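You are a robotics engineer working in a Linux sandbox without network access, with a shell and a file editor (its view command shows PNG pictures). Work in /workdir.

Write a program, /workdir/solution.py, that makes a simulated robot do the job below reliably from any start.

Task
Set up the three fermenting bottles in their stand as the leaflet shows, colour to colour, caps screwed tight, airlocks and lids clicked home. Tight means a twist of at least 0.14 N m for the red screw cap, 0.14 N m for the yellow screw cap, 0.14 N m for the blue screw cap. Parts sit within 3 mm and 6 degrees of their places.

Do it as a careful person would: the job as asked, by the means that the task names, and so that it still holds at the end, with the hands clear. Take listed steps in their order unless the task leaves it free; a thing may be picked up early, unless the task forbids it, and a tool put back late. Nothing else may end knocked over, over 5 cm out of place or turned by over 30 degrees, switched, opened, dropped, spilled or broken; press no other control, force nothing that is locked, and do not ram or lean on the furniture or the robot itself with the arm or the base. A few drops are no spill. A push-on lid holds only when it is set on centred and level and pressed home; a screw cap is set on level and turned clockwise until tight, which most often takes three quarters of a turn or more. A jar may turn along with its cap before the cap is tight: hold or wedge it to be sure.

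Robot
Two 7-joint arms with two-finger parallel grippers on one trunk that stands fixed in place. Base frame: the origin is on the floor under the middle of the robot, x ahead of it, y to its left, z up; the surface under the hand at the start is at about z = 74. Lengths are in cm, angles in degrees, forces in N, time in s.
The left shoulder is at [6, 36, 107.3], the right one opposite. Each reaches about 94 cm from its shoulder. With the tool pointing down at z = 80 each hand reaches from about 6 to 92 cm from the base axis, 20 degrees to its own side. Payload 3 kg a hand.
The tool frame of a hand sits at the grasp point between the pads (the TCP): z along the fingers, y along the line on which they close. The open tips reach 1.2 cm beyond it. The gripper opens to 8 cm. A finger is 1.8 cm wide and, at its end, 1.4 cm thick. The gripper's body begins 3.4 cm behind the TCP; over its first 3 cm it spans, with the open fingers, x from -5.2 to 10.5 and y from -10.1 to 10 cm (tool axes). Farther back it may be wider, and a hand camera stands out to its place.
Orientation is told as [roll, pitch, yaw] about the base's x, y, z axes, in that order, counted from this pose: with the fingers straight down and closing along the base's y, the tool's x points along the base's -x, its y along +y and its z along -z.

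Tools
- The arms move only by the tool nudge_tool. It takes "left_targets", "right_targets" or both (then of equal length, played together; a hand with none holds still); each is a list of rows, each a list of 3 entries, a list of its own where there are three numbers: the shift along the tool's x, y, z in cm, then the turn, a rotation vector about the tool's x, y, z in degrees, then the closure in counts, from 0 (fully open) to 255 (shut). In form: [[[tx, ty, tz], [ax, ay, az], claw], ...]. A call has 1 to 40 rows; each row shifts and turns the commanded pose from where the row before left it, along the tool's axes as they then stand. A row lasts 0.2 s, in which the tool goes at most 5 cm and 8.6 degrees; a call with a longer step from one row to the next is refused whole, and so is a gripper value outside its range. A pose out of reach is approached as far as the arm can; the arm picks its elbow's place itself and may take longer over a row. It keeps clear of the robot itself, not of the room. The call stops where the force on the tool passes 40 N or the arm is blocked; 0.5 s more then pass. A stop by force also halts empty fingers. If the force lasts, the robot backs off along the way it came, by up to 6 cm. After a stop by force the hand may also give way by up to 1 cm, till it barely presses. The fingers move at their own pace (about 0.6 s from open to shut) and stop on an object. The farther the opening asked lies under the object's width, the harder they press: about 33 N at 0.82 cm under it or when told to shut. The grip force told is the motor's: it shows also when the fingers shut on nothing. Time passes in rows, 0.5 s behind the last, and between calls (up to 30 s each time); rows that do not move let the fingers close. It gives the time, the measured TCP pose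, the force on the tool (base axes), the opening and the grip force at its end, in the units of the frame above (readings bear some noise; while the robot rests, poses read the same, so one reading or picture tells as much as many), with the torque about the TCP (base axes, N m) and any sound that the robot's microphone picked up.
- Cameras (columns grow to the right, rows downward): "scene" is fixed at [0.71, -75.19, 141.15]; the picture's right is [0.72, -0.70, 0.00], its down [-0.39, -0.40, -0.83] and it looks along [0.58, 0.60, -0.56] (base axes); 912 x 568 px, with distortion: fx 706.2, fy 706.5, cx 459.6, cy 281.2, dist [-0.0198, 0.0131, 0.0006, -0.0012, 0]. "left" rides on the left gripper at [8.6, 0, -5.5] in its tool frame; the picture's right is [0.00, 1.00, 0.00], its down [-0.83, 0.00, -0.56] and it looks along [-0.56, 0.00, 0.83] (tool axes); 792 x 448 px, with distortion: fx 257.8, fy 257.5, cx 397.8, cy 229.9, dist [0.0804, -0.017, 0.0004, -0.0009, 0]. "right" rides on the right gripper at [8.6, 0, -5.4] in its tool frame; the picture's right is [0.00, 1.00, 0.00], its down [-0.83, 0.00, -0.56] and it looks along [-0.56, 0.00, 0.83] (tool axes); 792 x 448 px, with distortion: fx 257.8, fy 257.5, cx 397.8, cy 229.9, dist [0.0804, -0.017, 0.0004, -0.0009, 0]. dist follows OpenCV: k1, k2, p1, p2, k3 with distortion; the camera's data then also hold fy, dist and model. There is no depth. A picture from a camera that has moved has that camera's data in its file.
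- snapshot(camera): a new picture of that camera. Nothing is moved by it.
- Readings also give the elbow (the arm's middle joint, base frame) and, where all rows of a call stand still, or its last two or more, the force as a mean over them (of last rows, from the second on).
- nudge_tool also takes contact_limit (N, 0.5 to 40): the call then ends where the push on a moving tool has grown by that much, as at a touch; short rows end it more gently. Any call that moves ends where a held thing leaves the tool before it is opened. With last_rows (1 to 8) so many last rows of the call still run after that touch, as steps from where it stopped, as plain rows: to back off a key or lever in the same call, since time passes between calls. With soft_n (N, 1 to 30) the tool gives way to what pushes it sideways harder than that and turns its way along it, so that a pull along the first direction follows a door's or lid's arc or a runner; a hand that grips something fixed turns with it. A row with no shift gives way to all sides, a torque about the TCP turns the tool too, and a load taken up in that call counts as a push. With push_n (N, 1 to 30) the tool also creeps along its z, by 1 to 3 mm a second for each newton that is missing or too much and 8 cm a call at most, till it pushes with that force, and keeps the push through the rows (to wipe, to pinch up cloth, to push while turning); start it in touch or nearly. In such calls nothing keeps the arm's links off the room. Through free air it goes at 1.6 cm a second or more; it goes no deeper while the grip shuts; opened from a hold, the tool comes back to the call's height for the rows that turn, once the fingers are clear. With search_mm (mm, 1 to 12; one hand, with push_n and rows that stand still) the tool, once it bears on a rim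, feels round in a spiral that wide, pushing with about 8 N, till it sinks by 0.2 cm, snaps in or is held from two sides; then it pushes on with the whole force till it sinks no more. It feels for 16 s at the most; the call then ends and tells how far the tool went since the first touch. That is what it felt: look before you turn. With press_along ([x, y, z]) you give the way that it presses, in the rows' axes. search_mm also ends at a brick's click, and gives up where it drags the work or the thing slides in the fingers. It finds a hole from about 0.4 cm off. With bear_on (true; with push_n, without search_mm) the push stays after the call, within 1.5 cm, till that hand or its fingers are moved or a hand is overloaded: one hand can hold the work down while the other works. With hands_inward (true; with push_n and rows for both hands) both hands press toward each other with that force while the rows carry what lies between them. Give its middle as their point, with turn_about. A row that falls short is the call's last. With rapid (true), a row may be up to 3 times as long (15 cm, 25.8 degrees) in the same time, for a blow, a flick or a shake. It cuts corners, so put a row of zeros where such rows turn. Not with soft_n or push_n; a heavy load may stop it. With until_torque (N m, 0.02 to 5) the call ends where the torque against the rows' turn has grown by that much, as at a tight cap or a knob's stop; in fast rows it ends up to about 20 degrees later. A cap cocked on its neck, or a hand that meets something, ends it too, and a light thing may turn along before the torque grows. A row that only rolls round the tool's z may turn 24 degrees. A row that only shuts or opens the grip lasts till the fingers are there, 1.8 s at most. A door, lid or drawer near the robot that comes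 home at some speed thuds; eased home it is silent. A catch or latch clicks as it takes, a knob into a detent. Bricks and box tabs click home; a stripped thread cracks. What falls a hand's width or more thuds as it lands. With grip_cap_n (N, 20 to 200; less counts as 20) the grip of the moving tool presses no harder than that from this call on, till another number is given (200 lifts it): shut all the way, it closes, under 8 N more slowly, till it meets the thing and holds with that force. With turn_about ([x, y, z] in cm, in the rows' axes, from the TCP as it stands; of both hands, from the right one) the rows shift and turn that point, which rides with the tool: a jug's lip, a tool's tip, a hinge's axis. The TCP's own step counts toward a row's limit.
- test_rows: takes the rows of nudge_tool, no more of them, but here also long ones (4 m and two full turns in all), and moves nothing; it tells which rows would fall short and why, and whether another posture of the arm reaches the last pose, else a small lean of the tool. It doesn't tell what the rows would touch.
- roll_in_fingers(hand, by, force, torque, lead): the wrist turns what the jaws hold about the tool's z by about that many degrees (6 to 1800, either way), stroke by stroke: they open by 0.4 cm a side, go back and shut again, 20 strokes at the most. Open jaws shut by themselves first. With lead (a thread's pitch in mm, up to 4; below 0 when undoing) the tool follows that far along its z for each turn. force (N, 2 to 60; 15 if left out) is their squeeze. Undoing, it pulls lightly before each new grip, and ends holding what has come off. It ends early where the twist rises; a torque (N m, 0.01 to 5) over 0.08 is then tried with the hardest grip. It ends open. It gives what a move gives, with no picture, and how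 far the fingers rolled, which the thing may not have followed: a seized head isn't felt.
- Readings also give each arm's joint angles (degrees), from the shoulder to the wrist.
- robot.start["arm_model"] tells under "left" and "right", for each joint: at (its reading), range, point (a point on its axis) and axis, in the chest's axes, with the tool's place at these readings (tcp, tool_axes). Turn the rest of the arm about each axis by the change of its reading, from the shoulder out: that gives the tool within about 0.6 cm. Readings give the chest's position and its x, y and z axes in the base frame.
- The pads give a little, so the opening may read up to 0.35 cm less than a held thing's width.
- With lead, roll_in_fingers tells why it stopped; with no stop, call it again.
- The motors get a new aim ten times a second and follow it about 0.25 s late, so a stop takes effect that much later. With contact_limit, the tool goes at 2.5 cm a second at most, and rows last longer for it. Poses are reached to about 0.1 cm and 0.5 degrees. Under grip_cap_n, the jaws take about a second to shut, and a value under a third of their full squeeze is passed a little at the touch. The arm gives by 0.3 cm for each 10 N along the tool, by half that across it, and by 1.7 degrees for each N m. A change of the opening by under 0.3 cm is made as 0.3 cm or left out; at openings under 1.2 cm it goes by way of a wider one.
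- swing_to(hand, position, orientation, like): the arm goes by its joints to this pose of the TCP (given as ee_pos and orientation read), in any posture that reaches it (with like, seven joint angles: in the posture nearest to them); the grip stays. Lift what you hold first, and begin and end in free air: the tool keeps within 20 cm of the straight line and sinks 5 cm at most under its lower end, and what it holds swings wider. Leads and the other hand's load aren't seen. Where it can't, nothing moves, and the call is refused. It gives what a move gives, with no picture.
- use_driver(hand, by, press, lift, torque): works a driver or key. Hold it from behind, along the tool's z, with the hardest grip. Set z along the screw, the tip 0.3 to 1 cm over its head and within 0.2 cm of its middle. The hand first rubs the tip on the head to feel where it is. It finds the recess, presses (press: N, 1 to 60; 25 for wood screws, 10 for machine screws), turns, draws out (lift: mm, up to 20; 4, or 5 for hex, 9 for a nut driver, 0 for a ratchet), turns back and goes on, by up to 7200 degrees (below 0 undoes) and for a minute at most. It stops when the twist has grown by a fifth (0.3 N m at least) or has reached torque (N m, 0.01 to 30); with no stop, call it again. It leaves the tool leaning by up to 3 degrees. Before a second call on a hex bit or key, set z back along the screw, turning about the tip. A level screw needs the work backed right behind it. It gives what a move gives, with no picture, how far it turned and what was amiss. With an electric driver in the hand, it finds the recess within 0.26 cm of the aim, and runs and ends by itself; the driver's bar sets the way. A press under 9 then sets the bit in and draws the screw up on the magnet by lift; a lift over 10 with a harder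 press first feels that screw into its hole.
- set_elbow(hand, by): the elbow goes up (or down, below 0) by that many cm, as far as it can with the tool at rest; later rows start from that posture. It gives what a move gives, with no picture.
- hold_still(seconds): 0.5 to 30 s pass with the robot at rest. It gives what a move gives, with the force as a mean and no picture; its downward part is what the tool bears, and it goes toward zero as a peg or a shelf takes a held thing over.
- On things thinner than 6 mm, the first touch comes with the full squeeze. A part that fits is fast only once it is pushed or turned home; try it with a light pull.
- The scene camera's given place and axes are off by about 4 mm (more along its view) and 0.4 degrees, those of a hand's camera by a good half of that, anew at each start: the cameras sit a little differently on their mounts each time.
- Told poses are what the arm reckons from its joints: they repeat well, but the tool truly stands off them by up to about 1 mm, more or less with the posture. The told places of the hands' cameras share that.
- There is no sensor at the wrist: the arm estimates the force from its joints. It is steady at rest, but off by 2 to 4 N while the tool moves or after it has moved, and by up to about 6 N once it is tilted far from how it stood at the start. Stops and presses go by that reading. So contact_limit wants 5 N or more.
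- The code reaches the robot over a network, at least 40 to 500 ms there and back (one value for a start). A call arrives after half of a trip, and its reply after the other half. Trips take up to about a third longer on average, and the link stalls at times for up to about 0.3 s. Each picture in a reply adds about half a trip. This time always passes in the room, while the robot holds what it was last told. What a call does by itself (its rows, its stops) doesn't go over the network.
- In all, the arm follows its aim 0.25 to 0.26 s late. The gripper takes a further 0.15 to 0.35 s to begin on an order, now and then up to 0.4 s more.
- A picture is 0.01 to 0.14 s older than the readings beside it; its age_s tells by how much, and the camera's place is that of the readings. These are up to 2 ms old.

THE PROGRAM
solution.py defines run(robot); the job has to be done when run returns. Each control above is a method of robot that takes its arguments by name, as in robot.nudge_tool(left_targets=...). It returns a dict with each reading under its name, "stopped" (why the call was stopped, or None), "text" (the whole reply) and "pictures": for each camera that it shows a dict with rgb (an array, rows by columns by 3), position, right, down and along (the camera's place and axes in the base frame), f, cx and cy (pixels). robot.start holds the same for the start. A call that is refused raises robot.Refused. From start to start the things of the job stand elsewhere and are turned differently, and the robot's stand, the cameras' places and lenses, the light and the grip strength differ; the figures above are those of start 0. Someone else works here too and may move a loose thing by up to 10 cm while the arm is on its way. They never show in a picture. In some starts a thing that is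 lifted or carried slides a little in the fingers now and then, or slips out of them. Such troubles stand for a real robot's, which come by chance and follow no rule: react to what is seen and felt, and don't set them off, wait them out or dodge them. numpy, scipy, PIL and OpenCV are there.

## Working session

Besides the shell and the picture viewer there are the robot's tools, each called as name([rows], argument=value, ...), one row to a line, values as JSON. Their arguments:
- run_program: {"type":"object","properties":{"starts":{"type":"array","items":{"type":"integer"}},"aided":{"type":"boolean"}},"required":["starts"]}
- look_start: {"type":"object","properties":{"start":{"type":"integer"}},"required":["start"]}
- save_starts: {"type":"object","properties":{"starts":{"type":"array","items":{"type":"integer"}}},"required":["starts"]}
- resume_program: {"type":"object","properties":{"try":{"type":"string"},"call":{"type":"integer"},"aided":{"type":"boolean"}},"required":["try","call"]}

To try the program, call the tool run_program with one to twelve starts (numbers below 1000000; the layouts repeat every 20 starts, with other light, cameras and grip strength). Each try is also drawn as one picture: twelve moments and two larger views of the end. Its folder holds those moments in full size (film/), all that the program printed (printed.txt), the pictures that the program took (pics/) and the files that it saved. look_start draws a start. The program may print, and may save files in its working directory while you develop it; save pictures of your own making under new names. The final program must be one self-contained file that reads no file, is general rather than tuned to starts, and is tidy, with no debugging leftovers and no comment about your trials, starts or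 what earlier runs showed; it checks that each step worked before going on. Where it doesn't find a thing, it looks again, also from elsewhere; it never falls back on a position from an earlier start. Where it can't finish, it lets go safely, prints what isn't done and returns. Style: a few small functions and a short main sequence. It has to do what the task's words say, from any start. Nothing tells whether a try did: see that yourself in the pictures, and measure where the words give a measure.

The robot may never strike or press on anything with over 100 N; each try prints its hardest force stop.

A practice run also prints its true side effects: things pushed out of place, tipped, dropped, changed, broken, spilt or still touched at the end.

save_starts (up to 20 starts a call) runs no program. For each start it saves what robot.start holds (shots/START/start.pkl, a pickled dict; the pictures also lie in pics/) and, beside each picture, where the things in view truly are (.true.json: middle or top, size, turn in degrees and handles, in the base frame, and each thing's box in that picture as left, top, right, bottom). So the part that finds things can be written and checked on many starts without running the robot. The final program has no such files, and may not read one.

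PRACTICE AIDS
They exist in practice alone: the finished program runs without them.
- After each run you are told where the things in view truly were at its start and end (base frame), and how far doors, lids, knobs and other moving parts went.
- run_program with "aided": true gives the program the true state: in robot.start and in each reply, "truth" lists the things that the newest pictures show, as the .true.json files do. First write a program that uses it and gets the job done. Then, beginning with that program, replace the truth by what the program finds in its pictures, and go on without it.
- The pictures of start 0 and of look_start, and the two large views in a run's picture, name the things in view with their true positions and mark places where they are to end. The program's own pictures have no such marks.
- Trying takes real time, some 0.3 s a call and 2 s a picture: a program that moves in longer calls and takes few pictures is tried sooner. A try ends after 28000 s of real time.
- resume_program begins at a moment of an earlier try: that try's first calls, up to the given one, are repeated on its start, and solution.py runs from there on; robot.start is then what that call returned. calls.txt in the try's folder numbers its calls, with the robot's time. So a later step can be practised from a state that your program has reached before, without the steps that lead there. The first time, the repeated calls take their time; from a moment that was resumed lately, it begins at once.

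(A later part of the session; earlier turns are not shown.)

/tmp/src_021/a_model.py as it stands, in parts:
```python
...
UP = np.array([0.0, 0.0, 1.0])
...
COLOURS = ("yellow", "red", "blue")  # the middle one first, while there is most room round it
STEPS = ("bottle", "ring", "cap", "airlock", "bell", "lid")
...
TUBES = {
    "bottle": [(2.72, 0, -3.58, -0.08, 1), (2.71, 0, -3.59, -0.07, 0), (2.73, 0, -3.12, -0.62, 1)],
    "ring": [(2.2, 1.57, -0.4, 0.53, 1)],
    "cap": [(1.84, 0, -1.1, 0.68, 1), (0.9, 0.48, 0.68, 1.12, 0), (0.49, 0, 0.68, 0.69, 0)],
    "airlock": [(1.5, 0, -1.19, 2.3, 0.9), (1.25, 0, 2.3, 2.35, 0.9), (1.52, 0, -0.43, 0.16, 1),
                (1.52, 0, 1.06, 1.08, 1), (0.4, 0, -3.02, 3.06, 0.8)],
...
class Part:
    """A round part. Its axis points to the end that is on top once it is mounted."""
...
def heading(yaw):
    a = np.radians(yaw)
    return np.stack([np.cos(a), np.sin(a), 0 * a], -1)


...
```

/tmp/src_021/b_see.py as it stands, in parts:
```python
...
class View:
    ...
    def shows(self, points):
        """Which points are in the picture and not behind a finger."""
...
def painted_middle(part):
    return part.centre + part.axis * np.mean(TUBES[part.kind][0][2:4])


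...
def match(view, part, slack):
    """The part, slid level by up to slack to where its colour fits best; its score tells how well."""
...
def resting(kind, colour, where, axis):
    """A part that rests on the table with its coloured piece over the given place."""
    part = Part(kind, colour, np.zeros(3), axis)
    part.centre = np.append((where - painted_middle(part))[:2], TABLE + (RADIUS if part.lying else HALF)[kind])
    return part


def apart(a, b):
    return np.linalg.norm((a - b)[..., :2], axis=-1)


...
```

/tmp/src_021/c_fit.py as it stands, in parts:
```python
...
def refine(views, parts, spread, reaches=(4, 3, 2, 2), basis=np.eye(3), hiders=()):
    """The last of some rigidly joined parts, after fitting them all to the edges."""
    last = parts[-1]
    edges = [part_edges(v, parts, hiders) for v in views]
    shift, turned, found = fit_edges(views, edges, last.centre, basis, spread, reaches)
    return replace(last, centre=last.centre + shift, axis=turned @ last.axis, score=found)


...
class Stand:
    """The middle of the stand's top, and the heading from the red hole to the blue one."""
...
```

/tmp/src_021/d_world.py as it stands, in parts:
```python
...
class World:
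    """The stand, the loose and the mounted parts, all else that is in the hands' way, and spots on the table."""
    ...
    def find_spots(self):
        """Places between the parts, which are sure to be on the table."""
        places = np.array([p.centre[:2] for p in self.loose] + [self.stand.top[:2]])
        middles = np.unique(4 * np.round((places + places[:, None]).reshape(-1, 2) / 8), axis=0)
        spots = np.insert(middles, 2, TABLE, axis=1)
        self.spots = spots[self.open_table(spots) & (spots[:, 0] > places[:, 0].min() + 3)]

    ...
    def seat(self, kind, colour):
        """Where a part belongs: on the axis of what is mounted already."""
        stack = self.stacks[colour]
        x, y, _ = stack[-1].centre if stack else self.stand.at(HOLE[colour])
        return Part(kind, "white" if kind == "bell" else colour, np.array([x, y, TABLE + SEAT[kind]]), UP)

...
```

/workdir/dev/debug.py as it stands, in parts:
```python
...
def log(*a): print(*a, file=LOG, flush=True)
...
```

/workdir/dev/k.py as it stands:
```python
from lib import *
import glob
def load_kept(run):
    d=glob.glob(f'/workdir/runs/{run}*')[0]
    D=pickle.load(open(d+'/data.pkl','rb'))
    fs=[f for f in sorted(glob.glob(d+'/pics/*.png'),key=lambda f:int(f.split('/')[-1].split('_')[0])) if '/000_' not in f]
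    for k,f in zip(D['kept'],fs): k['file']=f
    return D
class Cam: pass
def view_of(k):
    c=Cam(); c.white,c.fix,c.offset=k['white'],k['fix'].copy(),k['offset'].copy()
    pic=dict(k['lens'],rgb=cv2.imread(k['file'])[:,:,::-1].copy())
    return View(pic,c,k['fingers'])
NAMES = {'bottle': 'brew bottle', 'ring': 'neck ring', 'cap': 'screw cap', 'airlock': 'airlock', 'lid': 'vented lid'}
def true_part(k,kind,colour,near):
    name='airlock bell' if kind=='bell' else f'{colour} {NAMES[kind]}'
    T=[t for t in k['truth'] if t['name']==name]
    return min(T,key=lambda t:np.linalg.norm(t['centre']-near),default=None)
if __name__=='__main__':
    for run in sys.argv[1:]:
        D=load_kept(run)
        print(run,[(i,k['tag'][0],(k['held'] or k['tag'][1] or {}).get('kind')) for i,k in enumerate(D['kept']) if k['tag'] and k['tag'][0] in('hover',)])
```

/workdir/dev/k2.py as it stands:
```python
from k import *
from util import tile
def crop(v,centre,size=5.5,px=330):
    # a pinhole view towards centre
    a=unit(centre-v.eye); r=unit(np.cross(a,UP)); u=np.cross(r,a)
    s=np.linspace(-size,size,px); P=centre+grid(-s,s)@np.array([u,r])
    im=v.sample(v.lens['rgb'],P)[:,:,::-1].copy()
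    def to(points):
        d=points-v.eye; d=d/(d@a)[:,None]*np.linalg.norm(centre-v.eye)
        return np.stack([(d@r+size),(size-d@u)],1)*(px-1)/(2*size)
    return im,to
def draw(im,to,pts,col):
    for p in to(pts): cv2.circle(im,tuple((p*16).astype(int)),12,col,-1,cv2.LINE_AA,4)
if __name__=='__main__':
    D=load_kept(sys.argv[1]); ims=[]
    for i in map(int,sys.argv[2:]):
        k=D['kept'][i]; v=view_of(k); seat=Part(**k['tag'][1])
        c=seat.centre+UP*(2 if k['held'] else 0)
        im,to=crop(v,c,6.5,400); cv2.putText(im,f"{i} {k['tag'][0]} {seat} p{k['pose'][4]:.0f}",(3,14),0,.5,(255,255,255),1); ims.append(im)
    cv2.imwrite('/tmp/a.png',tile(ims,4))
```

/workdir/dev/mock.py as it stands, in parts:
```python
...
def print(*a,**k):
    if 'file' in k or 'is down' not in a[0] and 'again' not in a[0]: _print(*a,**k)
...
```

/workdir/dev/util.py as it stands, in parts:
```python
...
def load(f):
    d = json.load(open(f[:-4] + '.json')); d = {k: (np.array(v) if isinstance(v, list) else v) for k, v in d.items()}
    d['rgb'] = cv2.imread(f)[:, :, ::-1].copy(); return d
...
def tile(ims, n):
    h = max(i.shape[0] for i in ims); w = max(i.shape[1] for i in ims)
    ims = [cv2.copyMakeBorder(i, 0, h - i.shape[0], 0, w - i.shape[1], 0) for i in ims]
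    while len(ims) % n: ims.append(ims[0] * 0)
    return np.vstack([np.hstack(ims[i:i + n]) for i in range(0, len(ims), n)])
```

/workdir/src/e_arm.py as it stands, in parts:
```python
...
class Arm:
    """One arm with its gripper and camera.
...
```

View /tmp/a.png

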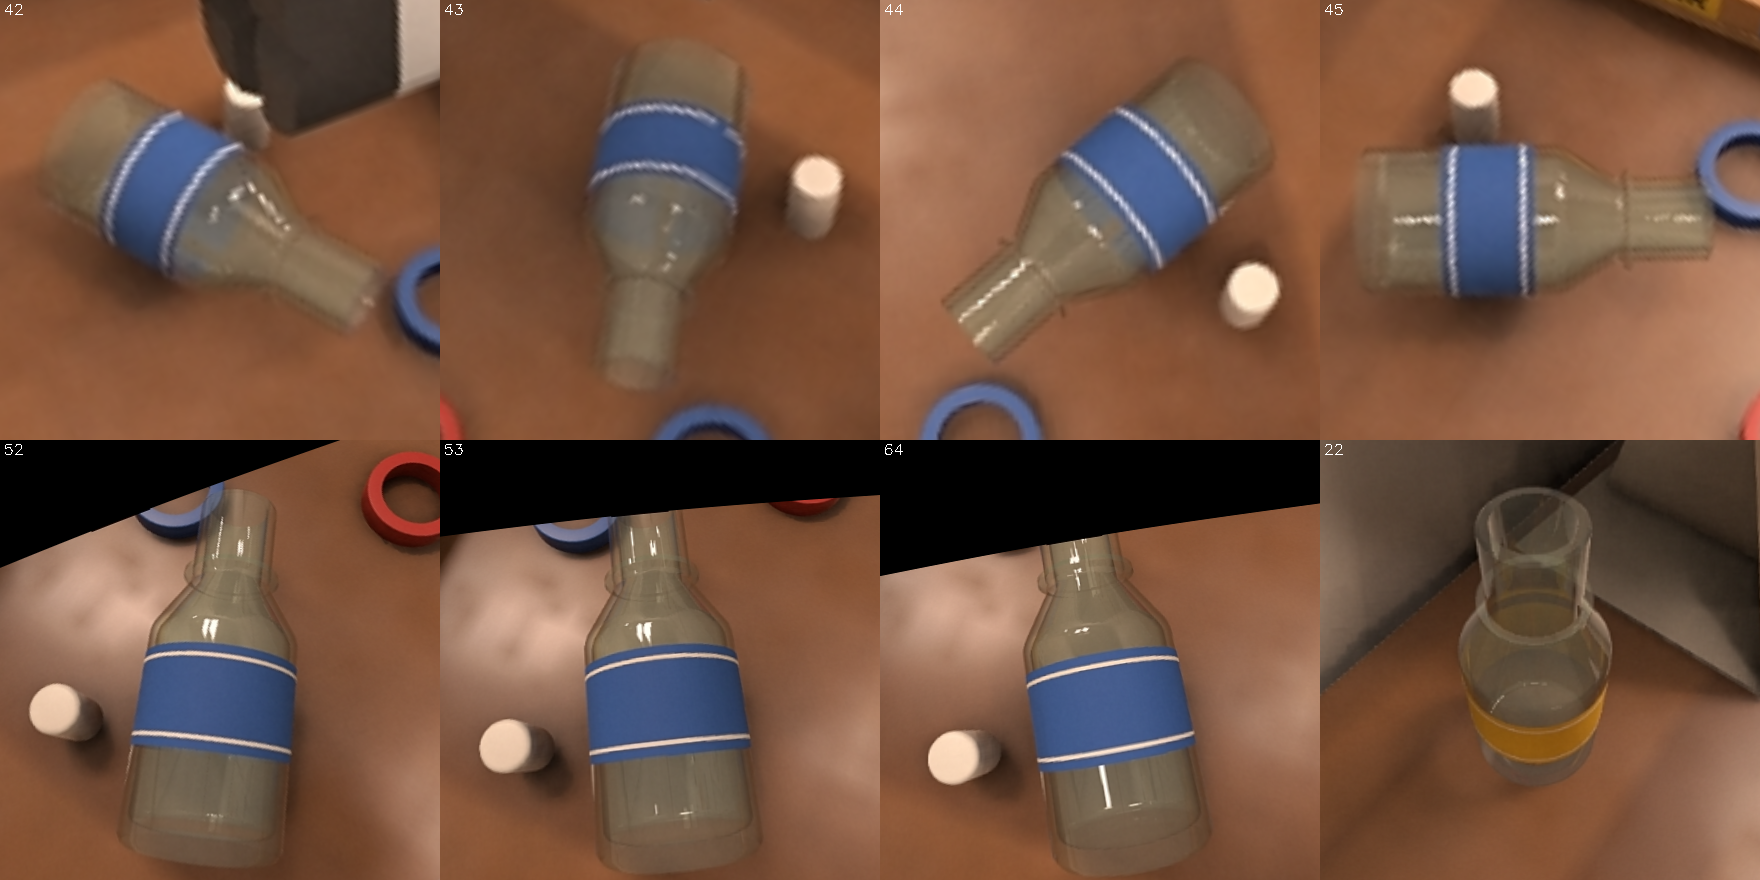

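```bash
cd /workdir/dev && export OMP_NUM_THREADS=1 && cat > n1.py <<'E'
from k2 import *
TUBES['glass']=[(2.7,0,-6.3,0.3,0),(1.5,0,2.9,6.3,0)]
for r in ('022_start102','022_start110','021_start83'):
    D=load_kept(r)
    for i,k in enumerate(D['kept']):
        for c in COLOURS:
            t=true_part(k,'bottle',c,np.zeros(3))
            if t and t['tilt']>80 and not k['held']:
                v=view_of(k); out=[]
                ax=heading(t['yaw']+90.); 
                if not v.shows(np.array(t['centre'])): continue
                ps=[match(v,Part('bottle',c,np.array(t['centre']),s*ax),0.3) for s in (1,-1)]
                p=max(ps,key=lambda p:p.score)
                q=resting('bottle',c,painted_middle(p),-p.axis)
                sc=[refine([v],[replace(x,kind='glass')],[.2,.2,1e-3,1e-3,1e-3,5],(4,3,2,2)).score for x in (p,q)]
                print(r,i,round(p.score,2),np.round(sc,2), round(np.linalg.norm(v.eye-p.centre)), '' if sc[0]>sc[1] else 'WRONG')
E
python n1.py | awk '{print}' | head -120
```

```text
022_start102 41 0.96 [0.72 0.47] 26 
022_start102 42 0.93 [0.72 0.33] 51 
022_start102 43 0.93 [0.63 0.37] 48 
022_start102 44 0.94 [0.76 0.35] 43 
022_start102 45 0.95 [0.69 0.41] 46 
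022_start102 46 0.88 [0.67 0.42] 65 
022_start102 47 0.9 [0.56 0.37] 59 
022_start102 52 0.92 [0.68 0.26] 16 
022_start102 53 0.91 [0.68 0.32] 15 
022_start102 55 0.89 [0.67 0.39] 49 
022_start102 56 0.92 [0.71 0.38] 42 
022_start102 57 0.94 [0.65 0.33] 50 
022_start102 58 0.88 [0.64 0.38] 63 
022_start102 59 0.91 [0.58 0.36] 57 
022_start102 64 0.92 [0.67 0.28] 15 
022_start102 65 0.92 [0.65 0.38] 52 
022_start102 66 0.89 [0.66 0.52] 52 
022_start102 67 0.92 [0.67 0.35] 45 
022_start102 68 0.94 [0.71 0.39] 46 
022_start102 69 0.89 [0.63 0.4 ] 70 
022_start102 70 0.88 [0.58 0.32] 64 
022_start102 75 0.92 [0.72 0.35] 16 
022_start102 76 0.93 [0.68 0.32] 51 
022_start102 77 0.93 [0.61 0.36] 48 
022_start102 78 0.94 [0.75 0.37] 43 
022_start102 79 0.95 [0.65 0.39] 46 
022_start102 80 0.88 [0.67 0.38] 65 
022_start102 81 0.9 [0.53 0.31] 59 
022_start102 86 0.91 [0.68 0.32] 15 
022_start102 88 0.89 [0.69 0.36] 49 
022_start102 89 0.93 [0.7  0.32] 42 
022_start102 90 0.94 [0.61 0.33] 50 
022_start102 91 0.88 [0.6  0.37] 64 
022_start102 92 0.91 [0.54 0.29] 57 
022_start102 99 0.93 [0.63 0.28] 50 
022_start102 100 0.94 [0.62 0.34] 48 
022_start102 101 0.94 [0.72 0.36] 43 
022_start102 102 0.95 [0.71 0.41] 46 
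022_start102 103 0.87 [0.62 0.34] 65 
022_start102 104 0.89 [0.55 0.3 ] 60 
022_start102 111 0.94 [0.62 0.24] 27 
022_start102 112 0.49 [0.54 0.31] 13 
022_start102 114 0.93 [0.49 0.34] 31 
022_start102 115 0.9 [0.57 0.32] 27 
022_start102 117 0.95 [0.63 0.28] 29 
022_start102 118 0.94 [0.64 0.37] 34 
022_start102 119 0.95 [0.68 0.43] 33 
022_start102 122 0.93 [0.49 0.27] 32 
022_start102 123 0.93 [0.48 0.35] 30 
022_start102 129 0.0 [0.46 0.39] 59 
022_start102 130 0.93 [0.65 0.3 ] 51 
022_start102 131 0.93 [0.63 0.34] 48 
022_start102 132 0.94 [0.75 0.34] 43 
022_start102 133 0.95 [0.66 0.39] 46 
022_start102 134 0.88 [0.6  0.39] 65 
022_start102 135 0.91 [0.5  0.35] 59 
022_start102 144 0.9 [0.62 0.27] 14 
022_start102 152 0.94 [0.62 0.34] 51 
022_start102 153 0.93 [0.61 0.31] 48 
022_start102 154 0.94 [0.74 0.38] 43 
022_start102 155 0.96 [0.64 0.4 ] 47 
022_start102 156 0.88 [0.63 0.42] 65 
022_start102 157 0.9 [0.54 0.3 ] 59 
022_start102 164 0.91 [0.63 0.28] 38 
022_start102 167 0.93 [0.65 0.34] 51 
022_start102 168 0.94 [0.62 0.34] 48 
022_start102 169 0.94 [0.75 0.33] 43 
022_start102 170 0.95 [0.65 0.37] 47 
022_start102 171 0.89 [0.59 0.41] 65 
022_start102 172 0.91 [0.49 0.32] 59 
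022_start102 179 0.89 [0.72 0.41] 49 
022_start102 180 0.93 [0.69 0.34] 42 
022_start102 181 0.94 [0.64 0.34] 50 
022_start102 182 0.88 [0.61 0.42] 64 
022_start102 183 0.91 [0.59 0.37] 57 
022_start102 190 0.94 [0.5  0.33] 36 
022_start110 41 0.95 [0.75 0.46] 26 
022_start110 42 0.95 [0.65 0.42] 45 
022_start110 43 0.92 [0.68 0.42] 44 
022_start110 44 0.96 [0.72 0.49] 44 
022_start110 45 0.95 [0.73 0.44] 46 
022_start110 46 0.92 [0.62 0.41] 61 
022_start110 47 0.94 [0.69 0.31] 60 
022_start110 52 0.92 [0.7  0.41] 15 
022_start110 53 0.94 [0.67 0.48] 48 
022_start110 54 0.91 [0.6  0.38] 43 
022_start110 55 0.96 [0.71 0.43] 42 
022_start110 56 0.95 [0.72 0.47] 48 
022_start110 57 0.92 [0.72 0.46] 58 
022_start110 58 0.94 [0.69 0.43] 56 
022_start110 63 0.92 [0.74 0.4 ] 15 
022_start110 64 0.93 [0.72 0.41] 45 
022_start110 65 0.94 [0.63 0.47] 46 
022_start110 66 0.96 [0.7  0.47] 44 
022_start110 67 0.96 [0.74 0.51] 43 
022_start110 68 0.9 [0.63 0.4 ] 65 
022_start110 69 0.93 [0.57 0.22] 63 
022_start110 74 0.92 [0.73 0.45] 15 
022_start110 75 0.95 [0.66 0.41] 44 
022_start110 76 0.92 [0.72 0.45] 43 
022_start110 77 0.97 [0.71 0.55] 44 
022_start110 78 0.95 [0.77 0.43] 46 
022_start110 79 0.92 [0.61 0.35] 61 
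022_start110 80 0.94 [0.67 0.31] 60 
022_start110 85 0.92 [0.71 0.41] 15 
022_start110 86 0.95 [0.71 0.45] 48 
022_start110 87 0.92 [0.61 0.44] 43 
022_start110 88 0.95 [0.68 0.46] 42 
022_start110 89 0.95 [0.73 0.46] 48 
022_start110 90 0.92 [0.67 0.36] 58 
022_start110 91 0.95 [0.64 0.36] 56 
022_start110 96 0.72 [0.55 0.34] 20 
022_start110 97 0.87 [0.69 0.4 ] 23 
022_start110 98 0.95 [0.65 0.46] 45 
022_start110 99 0.92 [0.71 0.37] 43 
022_start110 100 0.96 [0.71 0.48] 44 
022_start110 101 0.95 [0.75 0.47] 46 
022_start110 102 0.92 [0.64 0.37] 61 
022_start110 103 0.94 [0.65 0.36] 60 
022_start110 117 0.96 [0.62 0.4 ] 36 
```

```bash
cd /workdir/dev && export OMP_NUM_THREADS=1 && cat ../runs/022_start104/printed.txt; grep -n -E "DROPPED|FAILED|FETCH blue cap|HELD|picture" ../runs/022_start104/log.txt | awk '/DROPPED blue cap/{f=1} f' | head -70 | cut -c1-200
```

```text
(practice drop) red bottle 7.4 true-est [-0.59  0.63  0.  ] tilt 0 yaw -133.0
the red bottle slipped out of the fingers; looking again
(practice drop) blue bottle 6.7 true-est [ 0.63 -0.34  0.  ] tilt 0 yaw 138.0
the blue bottle slipped out of the fingers; looking again
(practice drop) yellow ring 10.0 true-est [1.19 0.14 0.  ] tilt 0 yaw -135.0
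the yellow ring slipped out of the fingers; looking again
the yellow cap is down, with a twist of 0.24 N m
(practice drop) red cap 7.3 true-est [ 0.09 -0.43 -0.05] tilt 0 yaw -67.0
the red cap slipped out of the fingers; looking again
the red cap is down, with a twist of 0.23 N m
(practice drop) blue cap 10.2 ?
the blue cap slipped out of the fingers; looking again
the blue cap is not where it was; looking again
the blue cap does not go in; looking again
the blue cap does not go in; looking again
the blue cap does not go in; looking again
(practice drop) white bell 6.1 true-est [-1.1  -0.21 -0.65] tilt 90 yaw 97.0
the white bell slipped out of the fingers; looking again
not done: the blue bottle from its cap on
687:DROPPED blue cap from 10.2 [43.15 18.29 75.15] ?
688:FAILED the blue cap slipped out of the fingers
699:   picture 101
701:   picture 102
703:   picture 103
705:   picture 104
709:   picture 105
711:   picture 106
713:   picture 107
715:   picture 108
717:   picture 109
719:   picture 110
725:FETCH blue cap [45.89 18.83 75.15] right [ 45.86  18.93  75.56   0.    12.   110.  ] 0.53
729:   picture 111
751:   picture 112
772:FAILED the blue cap is not where it was
784:   picture 113
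786:   picture 114
788:   picture 115
790:   picture 116
794:   picture 117
796:   picture 118
798:   picture 119
800:   picture 120
802:   picture 121
804:   picture 122
810:FETCH blue cap [40.65 20.41 75.15] right [ 40.61  20.51  75.56   0.    12.   110.  ] 0.57
814:   picture 123
844:   picture 124
845:HELD 0.54 [ 0.22  0.02 -0.44] -0.0 ?
852:   picture 125
853:HELD 0.53 [ 0.04  0.04 -0.03] -0.0 ?
860:   picture 126
861:HELD 0.55 [ 0.01  0.01 -0.01] -0.0 ?
868:   picture 127
869:HELD 0.54 [ 0.01 -0.02  0.04] -0.0 ?
876:   picture 128
877:HELD 0.53 [-0.05 -0.    0.  ] 0.0 ?
884:   picture 129
885:HELD 0.53 [-0.01  0.01 -0.03] 0.1 ?
892:   picture 130
893:HELD 0.53 [ 0.05 -0.01 -0.02] -0.0 ?
900:   picture 131
901:HELD 0.54 [-0.01 -0.02 -0.  ] -0.0 ?
906:FAILED the blue cap does not go in
910:   picture 132
924:   picture 133
926:   picture 134
928:   picture 135
930:   picture 136
934:   picture 137
936:   picture 138
938:   picture 139
940:   picture 140
942:   picture 141
944:   picture 142
950:FETCH blue cap [48.04  3.93 75.15] right [48.06  4.03 75.56  0.   12.   80.  ] 0.61
954:   picture 143
984:   picture 144
985:HELD 0.52 [ 0.3   0.03 -0.43] -0.0 ?
992:   picture 145
993:HELD 0.55 [-0.02  0.01 -0.05] -0.0 ?
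1000:   picture 146
1001:HELD 0.55 [ 0.24  0.   -0.  ] 0.2 ?
1008:   picture 147
1009:HELD 0.54 [ 0.04  0.06 -0.02] 0.1 ?
1016:   picture 148
1017:HELD 0.55 [-0.08 -0.03  0.01] 0.1 ?
1024:   picture 149
1025:HELD 0.55 [-0.02 -0.03  0.01] 0.1 ?
```

```bash
cd /workdir && cat runs/022_start108/printed.txt; echo; cat runs/022_start112/printed.txt
```

```text
(practice drop) yellow bottle 7.4 true-est [-0.6   0.95 -0.  ] tilt 0 yaw 76.0
the yellow bottle slipped out of the fingers; looking again
(practice drop) red bottle 6.7 true-est [-0.77 -0.44  0.  ] tilt 0 yaw 3.0
the red bottle slipped out of the fingers; looking again
(practice drop) blue bottle 10.0 true-est [-0.78  0.58  0.  ] tilt 0 yaw 97.0
the blue bottle slipped out of the fingers; looking again
(practice drop) yellow cap 7.3 true-est [-0.81 -0.77 -0.05] tilt 0 yaw -63.0
the yellow cap slipped out of the fingers; looking again
the yellow cap is down, with a twist of 0.30 N m
(practice drop) red cap 10.2 true-est [ 1.35 -0.1  -0.05] tilt 0 yaw -71.0
the red cap slipped out of the fingers; looking again
the red cap is down, with a twist of 0.18 N m
(practice drop) blue cap 6.7 ?
the blue cap slipped out of the fingers; looking again
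the blue cap is down, with a twist of 0.26 N m
(practice drop) yellow airlock 7.1 true-est [ 0.26 -0.59 -0.  ] tilt 90 yaw -147.0
the yellow airlock slipped out of the fingers; looking again
the blue airlock slipped out of the fingers; looking again
(practice drop) white bell 10.0 true-est [ 0.43  0.74 -0.05] tilt 0 yaw -9.0
the white bell slipped out of the fingers; looking again
(practice drop) yellow lid 7.3 true-est [1.62 0.01 0.  ] tilt 0 yaw 170.0
the yellow lid slipped out of the fingers; looking again

(practice drop) yellow bottle 6.2 true-est [-0.56  0.48 -0.  ] tilt 0 yaw -70.0
the yellow bottle slipped out of the fingers; looking again
(practice drop) red bottle 7.5 true-est [-0.15  1.01  0.  ] tilt 0 yaw 81.0
the red bottle slipped out of the fingers; looking again
(practice drop) blue bottle 17.7 true-est [-0.84  0.73  0.  ] tilt 0 yaw 163.0
the blue bottle slipped out of the fingers; looking again
the blue bottle slipped out of the fingers; looking again
the fingers missed the blue ring; looking again
the yellow cap is down, with a twist of 0.24 N m
the red cap is down, with a twist of 0.17 N m
the blue cap is down, with a twist of 0.17 N m
(practice drop) yellow airlock 6.2 true-est [-0.56 -0.47 -0.  ] tilt 90 yaw -83.0
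the yellow airlock slipped out of the fingers; looking again
(practice drop) red airlock 6.0 true-est [-0.62  1.07 -0.  ] tilt 90 yaw -69.0
the red airlock slipped out of the fingers; looking again
(practice drop) blue airlock 17.1 ?
the blue airlock slipped out of the fingers; looking again
no hand gets at the blue airlock; looking again
no hand gets at the blue airlock; looking again
no hand gets at the blue airlock; looking again
no hand gets at the blue airlock; looking again
(practice drop) white bell 13.0 true-est [ 0.17  0.62 -0.05] tilt 0 yaw 166.0
the white bell slipped out of the fingers; looking again
not done: the blue bottle from its airlock on
```

```bash
cd /workdir/dev && export OMP_NUM_THREADS=1 && python - <<'E'
from k2 import *
D=load_kept('022_start104'); ims=[]
for i,c in ((101,(45.9,18.8,75.1)),(102,(45.9,18.8,75.1)),(111,(45.9,18.8,75.1)),(112,(43,19.6,75.1)),(114,(40.65,20.4,75.1)),(123,(40.65,20.4,75.1)),(124,None),(143,(48,3.9,75.1))):
    k=D['kept'][i]; v=view_of(k)
    c=np.array(c) if c else k['pose'][:3]
    im,to=crop(v,c,5,440); cv2.putText(im,f"{i}",(3,14),0,.5,(255,255,255),1); ims.append(im)
cv2.imwrite('/tmp/a.png',tile(ims,4))
E
sed -n 725,772p ../runs/022_start104/log.txt | grep FIT | cut -c1-170
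```

```text
FIT blue cap moved [-1.22  0.44  0.  ] scores 0.75 0.56 fine-rough [ 0.08 -0.01  0.  ] az 0.0 133.0 ?
FIT blue cap moved [-1.22  0.44  0.  ] scores 0.75 0.56 fine-rough [ 0.08 -0.01  0.  ] az 0.0 133.0 ?
FIT blue cap moved [-0.32 -0.04  0.7 ] scores 0.68 0.37 fine-rough [-0.04 -0.05 -0.  ] az 0.0 4.0 ?
FIT blue cap moved [-0.44  0.13  0.7 ] scores 0.67 0.47 fine-rough [ 0.06 -0.07 -0.  ] az 0.0 19.0 ?
FIT blue cap moved [-0.61  0.28  0.7 ] scores 0.71 0.42 fine-rough [-0.02 -0.14 -0.  ] az 0.0 41.0 ?
FIT blue cap moved [-0.92  0.09  0.7 ] scores 0.78 0.43 fine-rough [ 0.1  -0.06 -0.  ] az 0.0 60.0 ?
FIT blue cap moved [-0.95  0.17  0.7 ] scores 0.81 0.51 fine-rough [ 0.13 -0.01 -0.  ] az 0.0 79.0 ?
FIT blue cap moved [-1.12  0.1   0.7 ] scores 0.83 0.49 fine-rough [ 0.04 -0.08 -0.  ] az 0.0 102.0 ?
FIT blue cap moved [-1.07  0.18  0.7 ] scores 0.83 0.44 fine-rough [ 0.01 -0.03 -0.  ] az 0.0 124.0 ?
FIT blue cap moved [-1.13  0.21  0.7 ] scores 0.81 0.4 fine-rough [0.01 0.05 0.  ] az 0.0 139.0 ?
FIT blue cap moved [-1.18  0.1   0.7 ] scores 0.77 0.32 fine-rough [-0.    0.01  0.  ] az 0.0 160.0 ?
FIT blue cap moved [-0.66 -0.08  0.7 ] scores 0.69 0.32 fine-rough [ 0.04 -0.09 -0.  ] az 0.0 179.0 ?
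FIT blue cap moved [-1.54 -0.26  0.7 ] scores 0.63 0.42 fine-rough [ 0.06 -0.06 -0.  ] az 0.0 -160.0 ?
FIT blue cap moved [-1.3  -0.27  0.7 ] scores 0.67 0.43 fine-rough [ 0.12 -0.06 -0.  ] az 0.0 -143.0 ?
FIT blue cap moved [-1.14 -0.26  0.7 ] scores 0.7 0.38 fine-rough [ 0.08 -0.05 -0.  ] az 0.0 -121.0 ?
FIT blue cap moved [-1.17 -0.14  0.7 ] scores 0.7 0.38 fine-rough [ 0.05 -0.07 -0.  ] az 0.0 -101.0 ?
FIT blue cap moved [-1.04 -0.31  0.7 ] scores 0.69 0.39 fine-rough [ 0.04 -0.08 -0.  ] az 0.0 -79.0 ?
FIT blue cap moved [-0.88 -0.19  0.7 ] scores 0.68 0.35 fine-rough [-0.01 -0.03 -0.  ] az 0.0 -60.0 ?
FIT blue cap moved [-0.86 -0.02  0.7 ] scores 0.68 0.4 fine-rough [ 0.02 -0.08 -0.  ] az 0.0 -41.0 ?
FIT blue cap moved [-0.8  -0.07  0.7 ] scores 0.67 0.32 fine-rough [-0.03 -0.02 -0.  ] az 0.0 -19.0 ?
FIT blue cap moved [-2.06  1.3   0.  ] scores 0.23 0.13 fine-rough [0.04 0.1  0.  ] az 133.0 43.0 ?
FIT blue cap moved [-2.06  1.3   0.  ] scores 0.23 0.13 fine-rough [0.04 0.1  0.  ] az 133.0 43.0 ?
FIT blue cap moved [-2.06  1.24  0.7 ] scores 0.37 0.16 fine-rough [-0.14 -0.    0.  ] az 133.0 -1.0 ?
FIT blue cap moved [-1.93  1.28  0.7 ] scores 0.29 0.06 fine-rough [ 0.   -0.03 -0.  ] az 133.0 20.0 ?
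FIT blue cap moved [-2.06  1.41  0.7 ] scores 0.31 0.19 fine-rough [-0.09  0.04  0.  ] az 133.0 44.0 ?
FIT blue cap moved [-2.03  1.38  0.7 ] scores 0.3 0.17 fine-rough [-0.   -0.04 -0.  ] az 133.0 58.0 ?
FIT blue cap moved [-1.96  1.12  0.7 ] scores 0.32 0.19 fine-rough [-0.02  0.03  0.  ] az 133.0 79.0 ?
FIT blue cap moved [-2.13  1.27  0.7 ] scores 0.35 0.21 fine-rough [-0.04  0.01  0.  ] az 133.0 100.0 ?
FIT blue cap moved [-2.21  1.43  0.7 ] scores 0.35 0.16 fine-rough [0.02 0.01 0.  ] az 133.0 119.0 ?
FIT blue cap moved [-2.28  1.44  0.7 ] scores 0.34 0.17 fine-rough [0.01 0.07 0.  ] az 133.0 141.0 ?
FIT blue cap moved [-2.45  1.39  0.7 ] scores 0.35 0.14 fine-rough [-0.13  0.08  0.  ] az 133.0 159.0 ?
FIT blue cap moved [-2.48  1.21  0.7 ] scores 0.35 0.22 fine-rough [-0.14 -0.03  0.  ] az 133.0 179.0 ?
FIT blue cap moved [-2.32  1.19  0.7 ] scores 0.28 0.1 fine-rough [ 0.01  0.02 -0.  ] az 133.0 -160.0 ?
FIT blue cap moved [-2.34  1.19  0.7 ] scores 0.25 0.19 fine-rough [-0.05  0.08  0.  ] az 133.0 -136.0 ?
FIT blue cap moved [-2.06  0.65  0.7 ] scores 0.23 0.18 fine-rough [ 0.03 -0.04 -0.  ] az 133.0 -120.0 ?
FIT blue cap moved [-1.68 -0.19  0.7 ] scores 0.28 0.14 fine-rough [-0.02  0.02  0.  ] az 133.0 -99.0 ?
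FIT blue cap moved [-1.87  0.27  0.7 ] scores 0.34 0.11 fine-rough [-0.07 -0.04 -0.  ] az 133.0 -77.0 ?
FIT blue cap moved [-1.94  0.67  0.7 ] scores 0.37 0.16 fine-rough [-0.07 -0.02  0.  ] az 133.0 -60.0 ?
FIT blue cap moved [-1.99  1.2   0.7 ] scores 0.39 0.15 fine-rough [-0.02  0.1   0.  ] az 133.0 -38.0 ?
FIT blue cap moved [-2.03  1.25  0.7 ] scores 0.39 0.12 fine-rough [-0.09  0.08  0.  ] az 133.0 -20.0 ?
```

View /tmp/a.png

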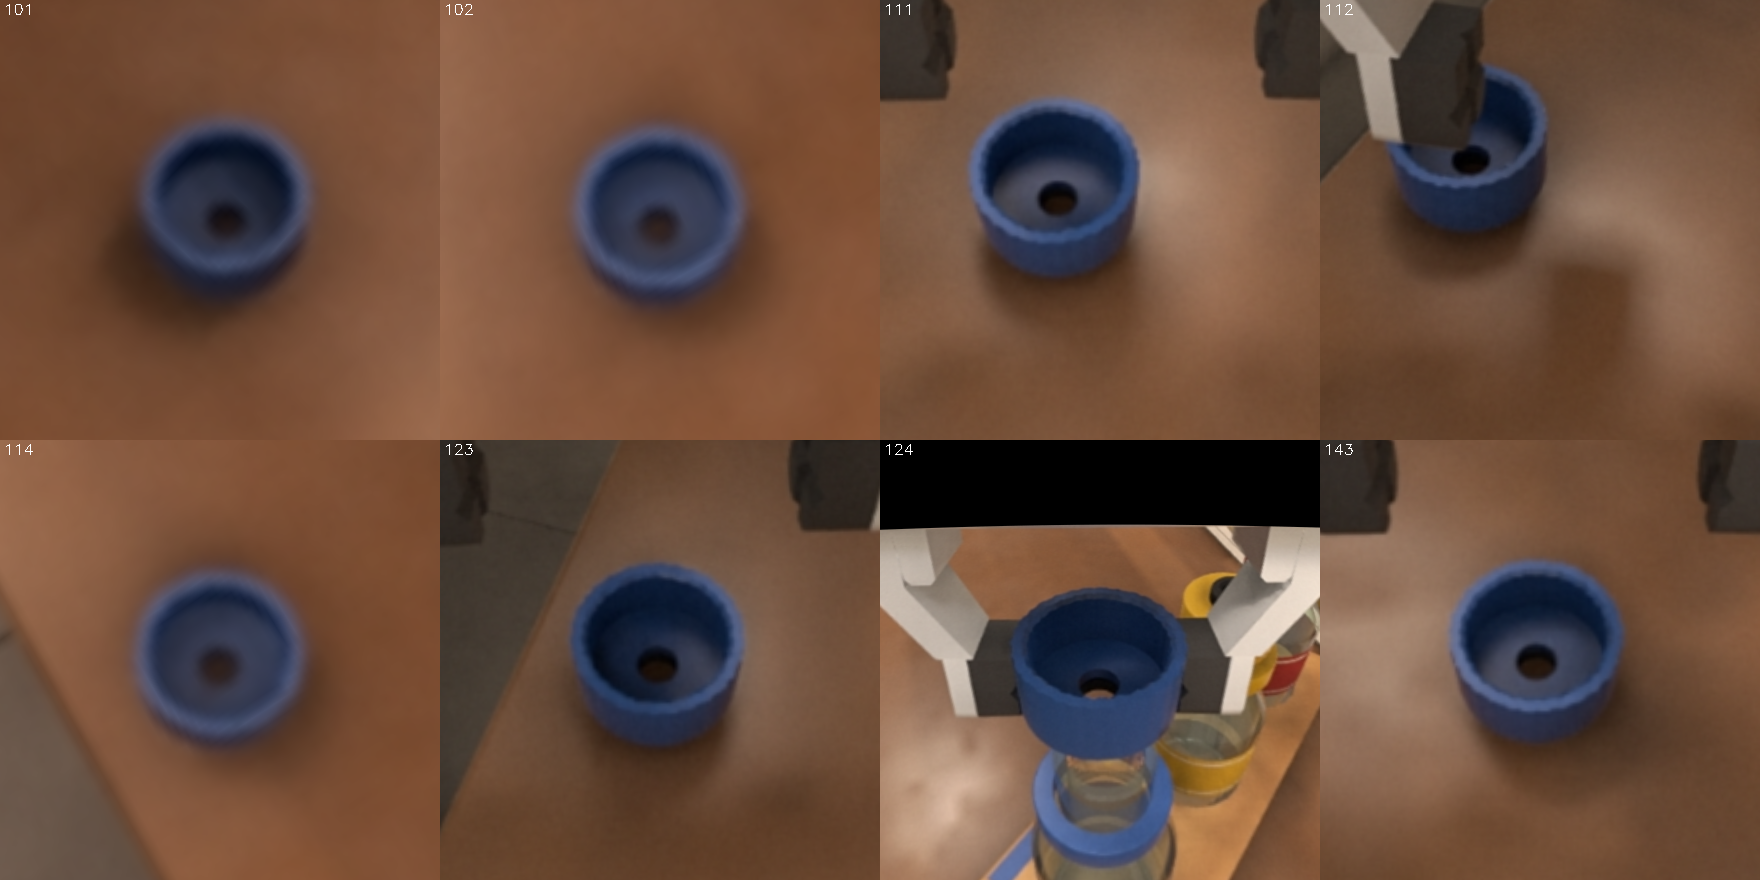

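```bash
cd /workdir/dev && export OMP_NUM_THREADS=1 && sed -n 1,200p mock.py | head -90; cat k8.py | head -40; grep LOOSE ../runs/022_start112/log.txt | tail -2 | sed -E 's/np\.[A-Za-z0-9_]+//g' | cut -c1-900; grep LOOSE ../runs/021_start83/log.txt | sed -n 2p | sed -E 's/np\.[A-Za-z0-9_]+//g' | cut -c1-1200
```

```text
# dry run of the job logic: ideal kinematics, perception patched
import os,sys,pickle,time
os.makedirs('/tmp/mock',exist_ok=True); os.chdir('/tmp/mock')
exec(''.join(open('/workdir/src/'+f).read() for f in sorted(os.listdir('/workdir/src')) if f.endswith('.py'))+open('/workdir/dev/debug.py').read())
class Mock:
    Refused=RuntimeError
    def __init__(s,l):
        s.start=pickle.load(open(f'/workdir/shots/{l}/start.pkl','rb')); s.t=0; s.calls=0; s.pics=0; s.tests=0
        s.p={a:np.array(s.start[a+'_ee_pos'],float) for a in('left','right')}
        s.R={a:frame(np.array([0,0,0,*s.start[a+'_orientation']],float)) for a in s.p}
        s.w={a:8.0 for a in s.p}; s.j={a:s.start[a+'_joint angles'][6] for a in s.p}; s.yaw={a:0.0 for a in s.p}
    def reply(s):
        r=dict(stopped=None,time_s=round(s.t,1))
        for a,arm in zip(s.p,ARMS):
            e=Rotation.from_matrix(s.R[a]*[-1,1,-1]).as_euler('xyz',degrees=True)
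            r.update({a+'_ee_pos':s.p[a].copy(),a+'_orientation':e,a+'_opening':s.w[a],a+'_wrist_force':[0,0,26 if STATE.get('stroke') else 0],a+'_ft_torque':[0,0,STATE.get('tz',0)],
              a+'_joint angles':[0]*6+[arm.twist(np.array([*s.p[a],*e[:2],e[2]+360*round((s.yaw[a]-e[2])/360)]))*arm.sign-45]})
        return r
    def nudge_tool(s,left_targets=None,right_targets=None,contact_limit=None):
        a='left' if left_targets else 'right'; rows=left_targets or right_targets; assert len(rows)<=40; s.calls+=1
        for t,r,c in rows:
            assert np.linalg.norm(t)<=5 and np.linalg.norm(r)<=8.6,(t,r); assert 0<=c<=255
            s.p[a]=s.p[a]+s.R[a]@t; s.R[a]=s.R[a]@turn(r); s.t+=0.2
            y=Rotation.from_matrix(s.R[a]*[-1,1,-1]).as_euler('xyz',degrees=True)[2]; s.yaw[a]+=(y-s.yaw[a]+180)%360-180
            s.w[a]=STATE['width'] if c==255 else 8*(1-c/255)
        s.t+=0.8
        r=s.reply()
        if contact_limit: r['heard']='snap'
        return r
    def test_rows(s,**k): s.tests+=1; assert len(list(k.values())[0])<=40; return {}
    def snapshot(s,camera): s.pics+=1; return dict(pictures={camera:s.start['pictures'][camera]})
ARMS=[]
def survey(arms):
    ARMS[:]=arms
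    d=pickle.load(open(f'/tmp/v{L}.pkl','rb')); w=World(Stand(*d['stand']),d['leaflet'],d['wall'])
    w.loose=[Part(*p) for p in d['loose']]; w.find_spots()
    global relief
    relief=lambda v:d['tops'][d['tops'][:,2]<83]
    global rack; rack=lambda *a:d.get('rack',np.empty((0,3)))
    w.find_clutter(None)
    for arm in arms: arm.go(raised(arm.aim, 110 - arm.aim[2]), rest_pose(arm), pace=FAST)
    return w
_match,_refine,_pick,_stroke,_mount,_if=match,refine,pick,stroke,mount,in_fingers
REAL='real' in sys.argv
def match(view,part,slack):
    if REAL: _match(view,part,slack)
    return replace(part,score=1.0)
def refine(views,parts,*a,**k):
    if REAL: _refine(views,parts,*a,**k)
    return replace(parts[-1],score=1.0)
if not REAL: Stand.refined=lambda s,*a,**k:replace(s,score=1.0)
def pick(arm,world,part,grasp): STATE['width']=span(in_tool(grasp,part)); return _pick(arm,world,part,grasp)
def stroke(arm,start,length):
    STATE['width']=3.6; STATE['stroke']=1; r=_stroke(arm,start,length); STATE['tz']=STATE.get('tz',0)+0.1; STATE['stroke']=0; OUT.append(f'[{length:.0f}]') if length<170 else 0; return r
def tour(*a): return []
World.follow_stand=lambda *a:None
World.find_parts=lambda *a,**k:None
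_log=log
def log(*a):
    _log(*a)
    if a[0]=='SHIFT': OUT.append(f'SHIFT {a[1]} {a[2][:2].round()} p{a[4][4]:.0f} {a[5]:.1f};')
    if a[0]=='FETCH' and a[5]>2.8: OUT.append(f'{a[1]} {a[2][:2].round()} p{a[4][4]:.0f} {a[5]};')
    if a[0]=='FAILED': OUT.append(f'FAILED {a[1]};')
_print=print
def print(*a,**k):
    if 'file' in k or 'is down' not in a[0] and 'again' not in a[0]: _print(*a,**k)
for L in [int(a) for a in sys.argv[1:] if a.isdigit()]:
    OUT=[]; m=Mock(L); t0=time.process_time(); KEPT.clear(); run(m)
    _print(L,'time',round(m.t),'calls',m.calls,'tests',m.tests,'pics',m.pics,'cpu',round(time.process_time()-t0),' '.join(OUT),flush=True)
from k import *
def log(*a): pass
def hover_set(prefix):
    out=[]
    for d in sorted(glob.glob(f'/workdir/runs/{prefix}*')):
        run=d.split('/')[-1]; D=load_kept(run); W=D['world']; st=Stand(*W['stand'])
        for i,k in enumerate(D['kept']):
            if k['tag'] and k['tag'][0]=='hover':
                seat=Part(**k['tag'][1]); held=Part(**k['held']); colour=min(COLOURS,key=lambda c:apart(st.at(HOLE[c]),seat.centre))
                w=World(st); n=STEPS.index(seat.kind)
                for c in COLOURS:
                    for kind in STEPS[:n+(COLOURS.index(c)<COLOURS.index(colour))]: w.stacks[c].append(w.seat(kind,c))
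                under={'bottle':None,'ring':'bottle','cap':'bottle','airlock':'cap','bell':'airlock','lid':'airlock'}[seat.kind]
                tp=true_part(k,held.kind,colour,in_room(k['pose'],held).centre)
                if under: ts=true_part(k,under,colour,seat.centre); ts=ts and np.array(ts['centre'])+(SEAT[seat.kind]-SEAT[under])*UP
                else:
                    t=[t for t in k['truth'] if t['name']=='bottle stand']; ts=Stand(np.array(t[0]['centre']),st.yaw).at(HOLE[colour])+5.8*UP if t else None
                if tp and np.linalg.norm(tp['centre']-in_room(k['pose'],held).centre)>1.5: tp=None
                out.append(dict(run=run,i=i,k=k,seat=seat,held=held,colour=colour,w=w,tp=tp and np.array(tp['centre']),ts=ts))
    return out
if __name__=='__main__':
    H=[h for h in hover_set(sys.argv[1]) if h['seat'].kind in sys.argv[2:] and h['tp'] is not None and h['ts'] is not None]
    for h in H:
        k=h['k']; v=view_of(k); p=in_fingers(v,k['pose'],h['held']); s=seat_in_view(v,h['w'],p.kind,h['colour'],p)
        e=(h['ts']-s.centre)-(h['tp']-p.centre); R=np.array([heading(k['pose'][5]),heading(k['pose'][5]+90),UP])
        print(h['run'][-2:],h['i'],h['colour'][0],p.kind,k['side'][0],'p%.0f'%k['pose'][4],'%.2f'%p.score,'held',R@(h['tp']-p.centre),'seat',R@(h['ts']-s.centre),'prior',R@(h['ts']-h['seat'].centre),'REL',R@e,'<<<' if np.hypot(*e[:2])>0.22 else '')
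LOOSE [('blue lid', [60.4, -24.4, 75.0], , (1.06)), ('yellow lid', [76.9, -33.6, 75.0], , (1.01)), ('red lid', [47.6, -12.9, 75.0], , (0.99)), ('white bell', [49.7, -37.2, 75.6], , (0.98)), ('white bell', [53.4, -25.6, 75.6], , (0.98)), ('white bell', [44.8, -35.1, 75.5], , (0.97)), ('blue airlock', [66.4, -8.8, 75.5], , (0.94))]
LOOSE [('blue lid', [60.5, -24.4, 75.0], , (1.04)), ('yellow lid', [76.8, -33.6, 75.0], , (1.02)), ('red lid', [47.6, -12.9, 75.0], , (0.99)), ('white bell', [44.8, -35.2, 75.5], , (0.94)), ('white bell', [49.7, -37.2, 75.6], , (0.93)), ('blue airlock', [66.5, -8.9, 75.5], , (0.93)), ('white bell', [53.5, -24.9, 75.6], , (0.86))]
LOOSE [('blue lid', [53.6, -55.6, 75.0], , (1.05)), ('yellow lid', [60.1, -49.6, 75.0], , (1.05)), ('red lid', [47.4, -41.7, 75.0], , (1.04)), ('blue airlock', [57.8, -33.1, 75.5], , (1.03)), ('red ring', [50.5, 37.2, 74.5], , (1.01)), ('yellow airlock', [57.7, -40.3, 75.5], , (1.0)), ('blue ring', [55.9, -0.2, 74.5], , (0.98)), ('white bell', [64.3, -24.6, 75.5], , (0.97)), ('white bell', [66.4, -36.2, 75.5], , (0.97)), ('red cap', [62.1, 29.6, 75.2], , (0.95)), ('white bell', [69.0, -53.7, 75.6], , (0.94)), ('red airlock', [81.8, -51.7, 75.5], , (0.94)), ('yellow cap', [48.7, 29.6, 75.2], , (0.93)), ('yellow ring', [63.6, -3.1, 74.5], , (0.93)), ('blue cap', [81.2, 38.8, 75.8], , (0.86)), ('blue bottle', [87.9, 36.0, 76.7], , (0.86))]
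```

```bash
cd /workdir/dev && export OMP_NUM_THREADS=1 && cat > n2.py <<'E'
from k2 import *
import re
def rebuild(run, nth, counts):
    D=load_kept(run); W=D['world']; w=World(Stand(*W['stand']),W['leaflet'],W['wall'],W['clutter'])
    w.loose=[Part(*p) for p in W['loose']]; w.find_spots()
    for c,n in zip(COLOURS,counts):
        for k in STEPS[:n]: w.stacks[c].append(w.seat(k,c))
    line=[l for l in open(glob.glob(f'/workdir/runs/{run}*')[0]+'/log.txt') if l.startswith('LOOSE')][nth]
    L=eval(line[6:]); w.loose=[Part(n.split()[1],n.split()[0],np.array(c),UP if not ly else heading(0.)) for n,c,ly,s in L]
    return D,w
class R: pass
def arms_of(l=0):
    r=R(); r.start=pickle.load(open(f'/workdir/shots/{l}/start.pkl','rb')); return [Arm(r,s) for s in('left','right')]
if __name__=='__main__':
    ims=[]
    for run,nth,counts,name in (('022_start112',-1,(4,4,3),'blue airlock'),('021_start83',1,(1,1,0),'blue bottle')):
        D,w=rebuild(run,nth,counts); part=[p for p in w.loose if str(p)==name][0]; arms=arms_of()
        T=[t for k in D['kept'] for t in k['truth'] if t['name'].startswith(name.split()[0]) and name.split()[1] in t['name'] and t['tilt']>80 and apart(np.array(t['centre']),part.centre)<5]
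        print(run,w.stand,w.leaflet.round(1).tolist(),w.wall[:,0],T[-1:] )
        vs=[view_of(k) for k in D['kept'][-60:] if k['pose'][2]>105 and not k['held']]; vs=[v for v in vs if v.shows(part.centre)]; vs.sort(key=lambda v:apart(v.eye,part.centre))
        for v in (vs[0],vs[len(vs)//2]): ims.append(crop(v,part.centre,18,700)[0])
    cv2.imwrite('/tmp/a.png',tile(ims,2))
E
python n2.py
```

```text
022_start112 Stand(top=array([52.8 , -2.89, 77.  ]), yaw=np.float64(-175.44159809690612), score=0.0) [[72.5, -22.5, 74.0], [72.5, 20.5, 74.0]] [89.5 89.5] []
021_start83 Stand(top=array([ 61.21, -13.91,  77.  ]), yaw=np.float64(-6.620855403007567), score=0.0) [[77.5, -27.5, 74.0], [77.5, 15.5, 74.0]] [94.5 94.5] [{'name': 'blue brew bottle', 'centre': [87.5, 36.2, 76.7], 'size': [5.4, 5.4, 12.6], 'yaw': 179.0, 'tilt': 90, 'foot_top_z': [73.0, 80.4]}]
```

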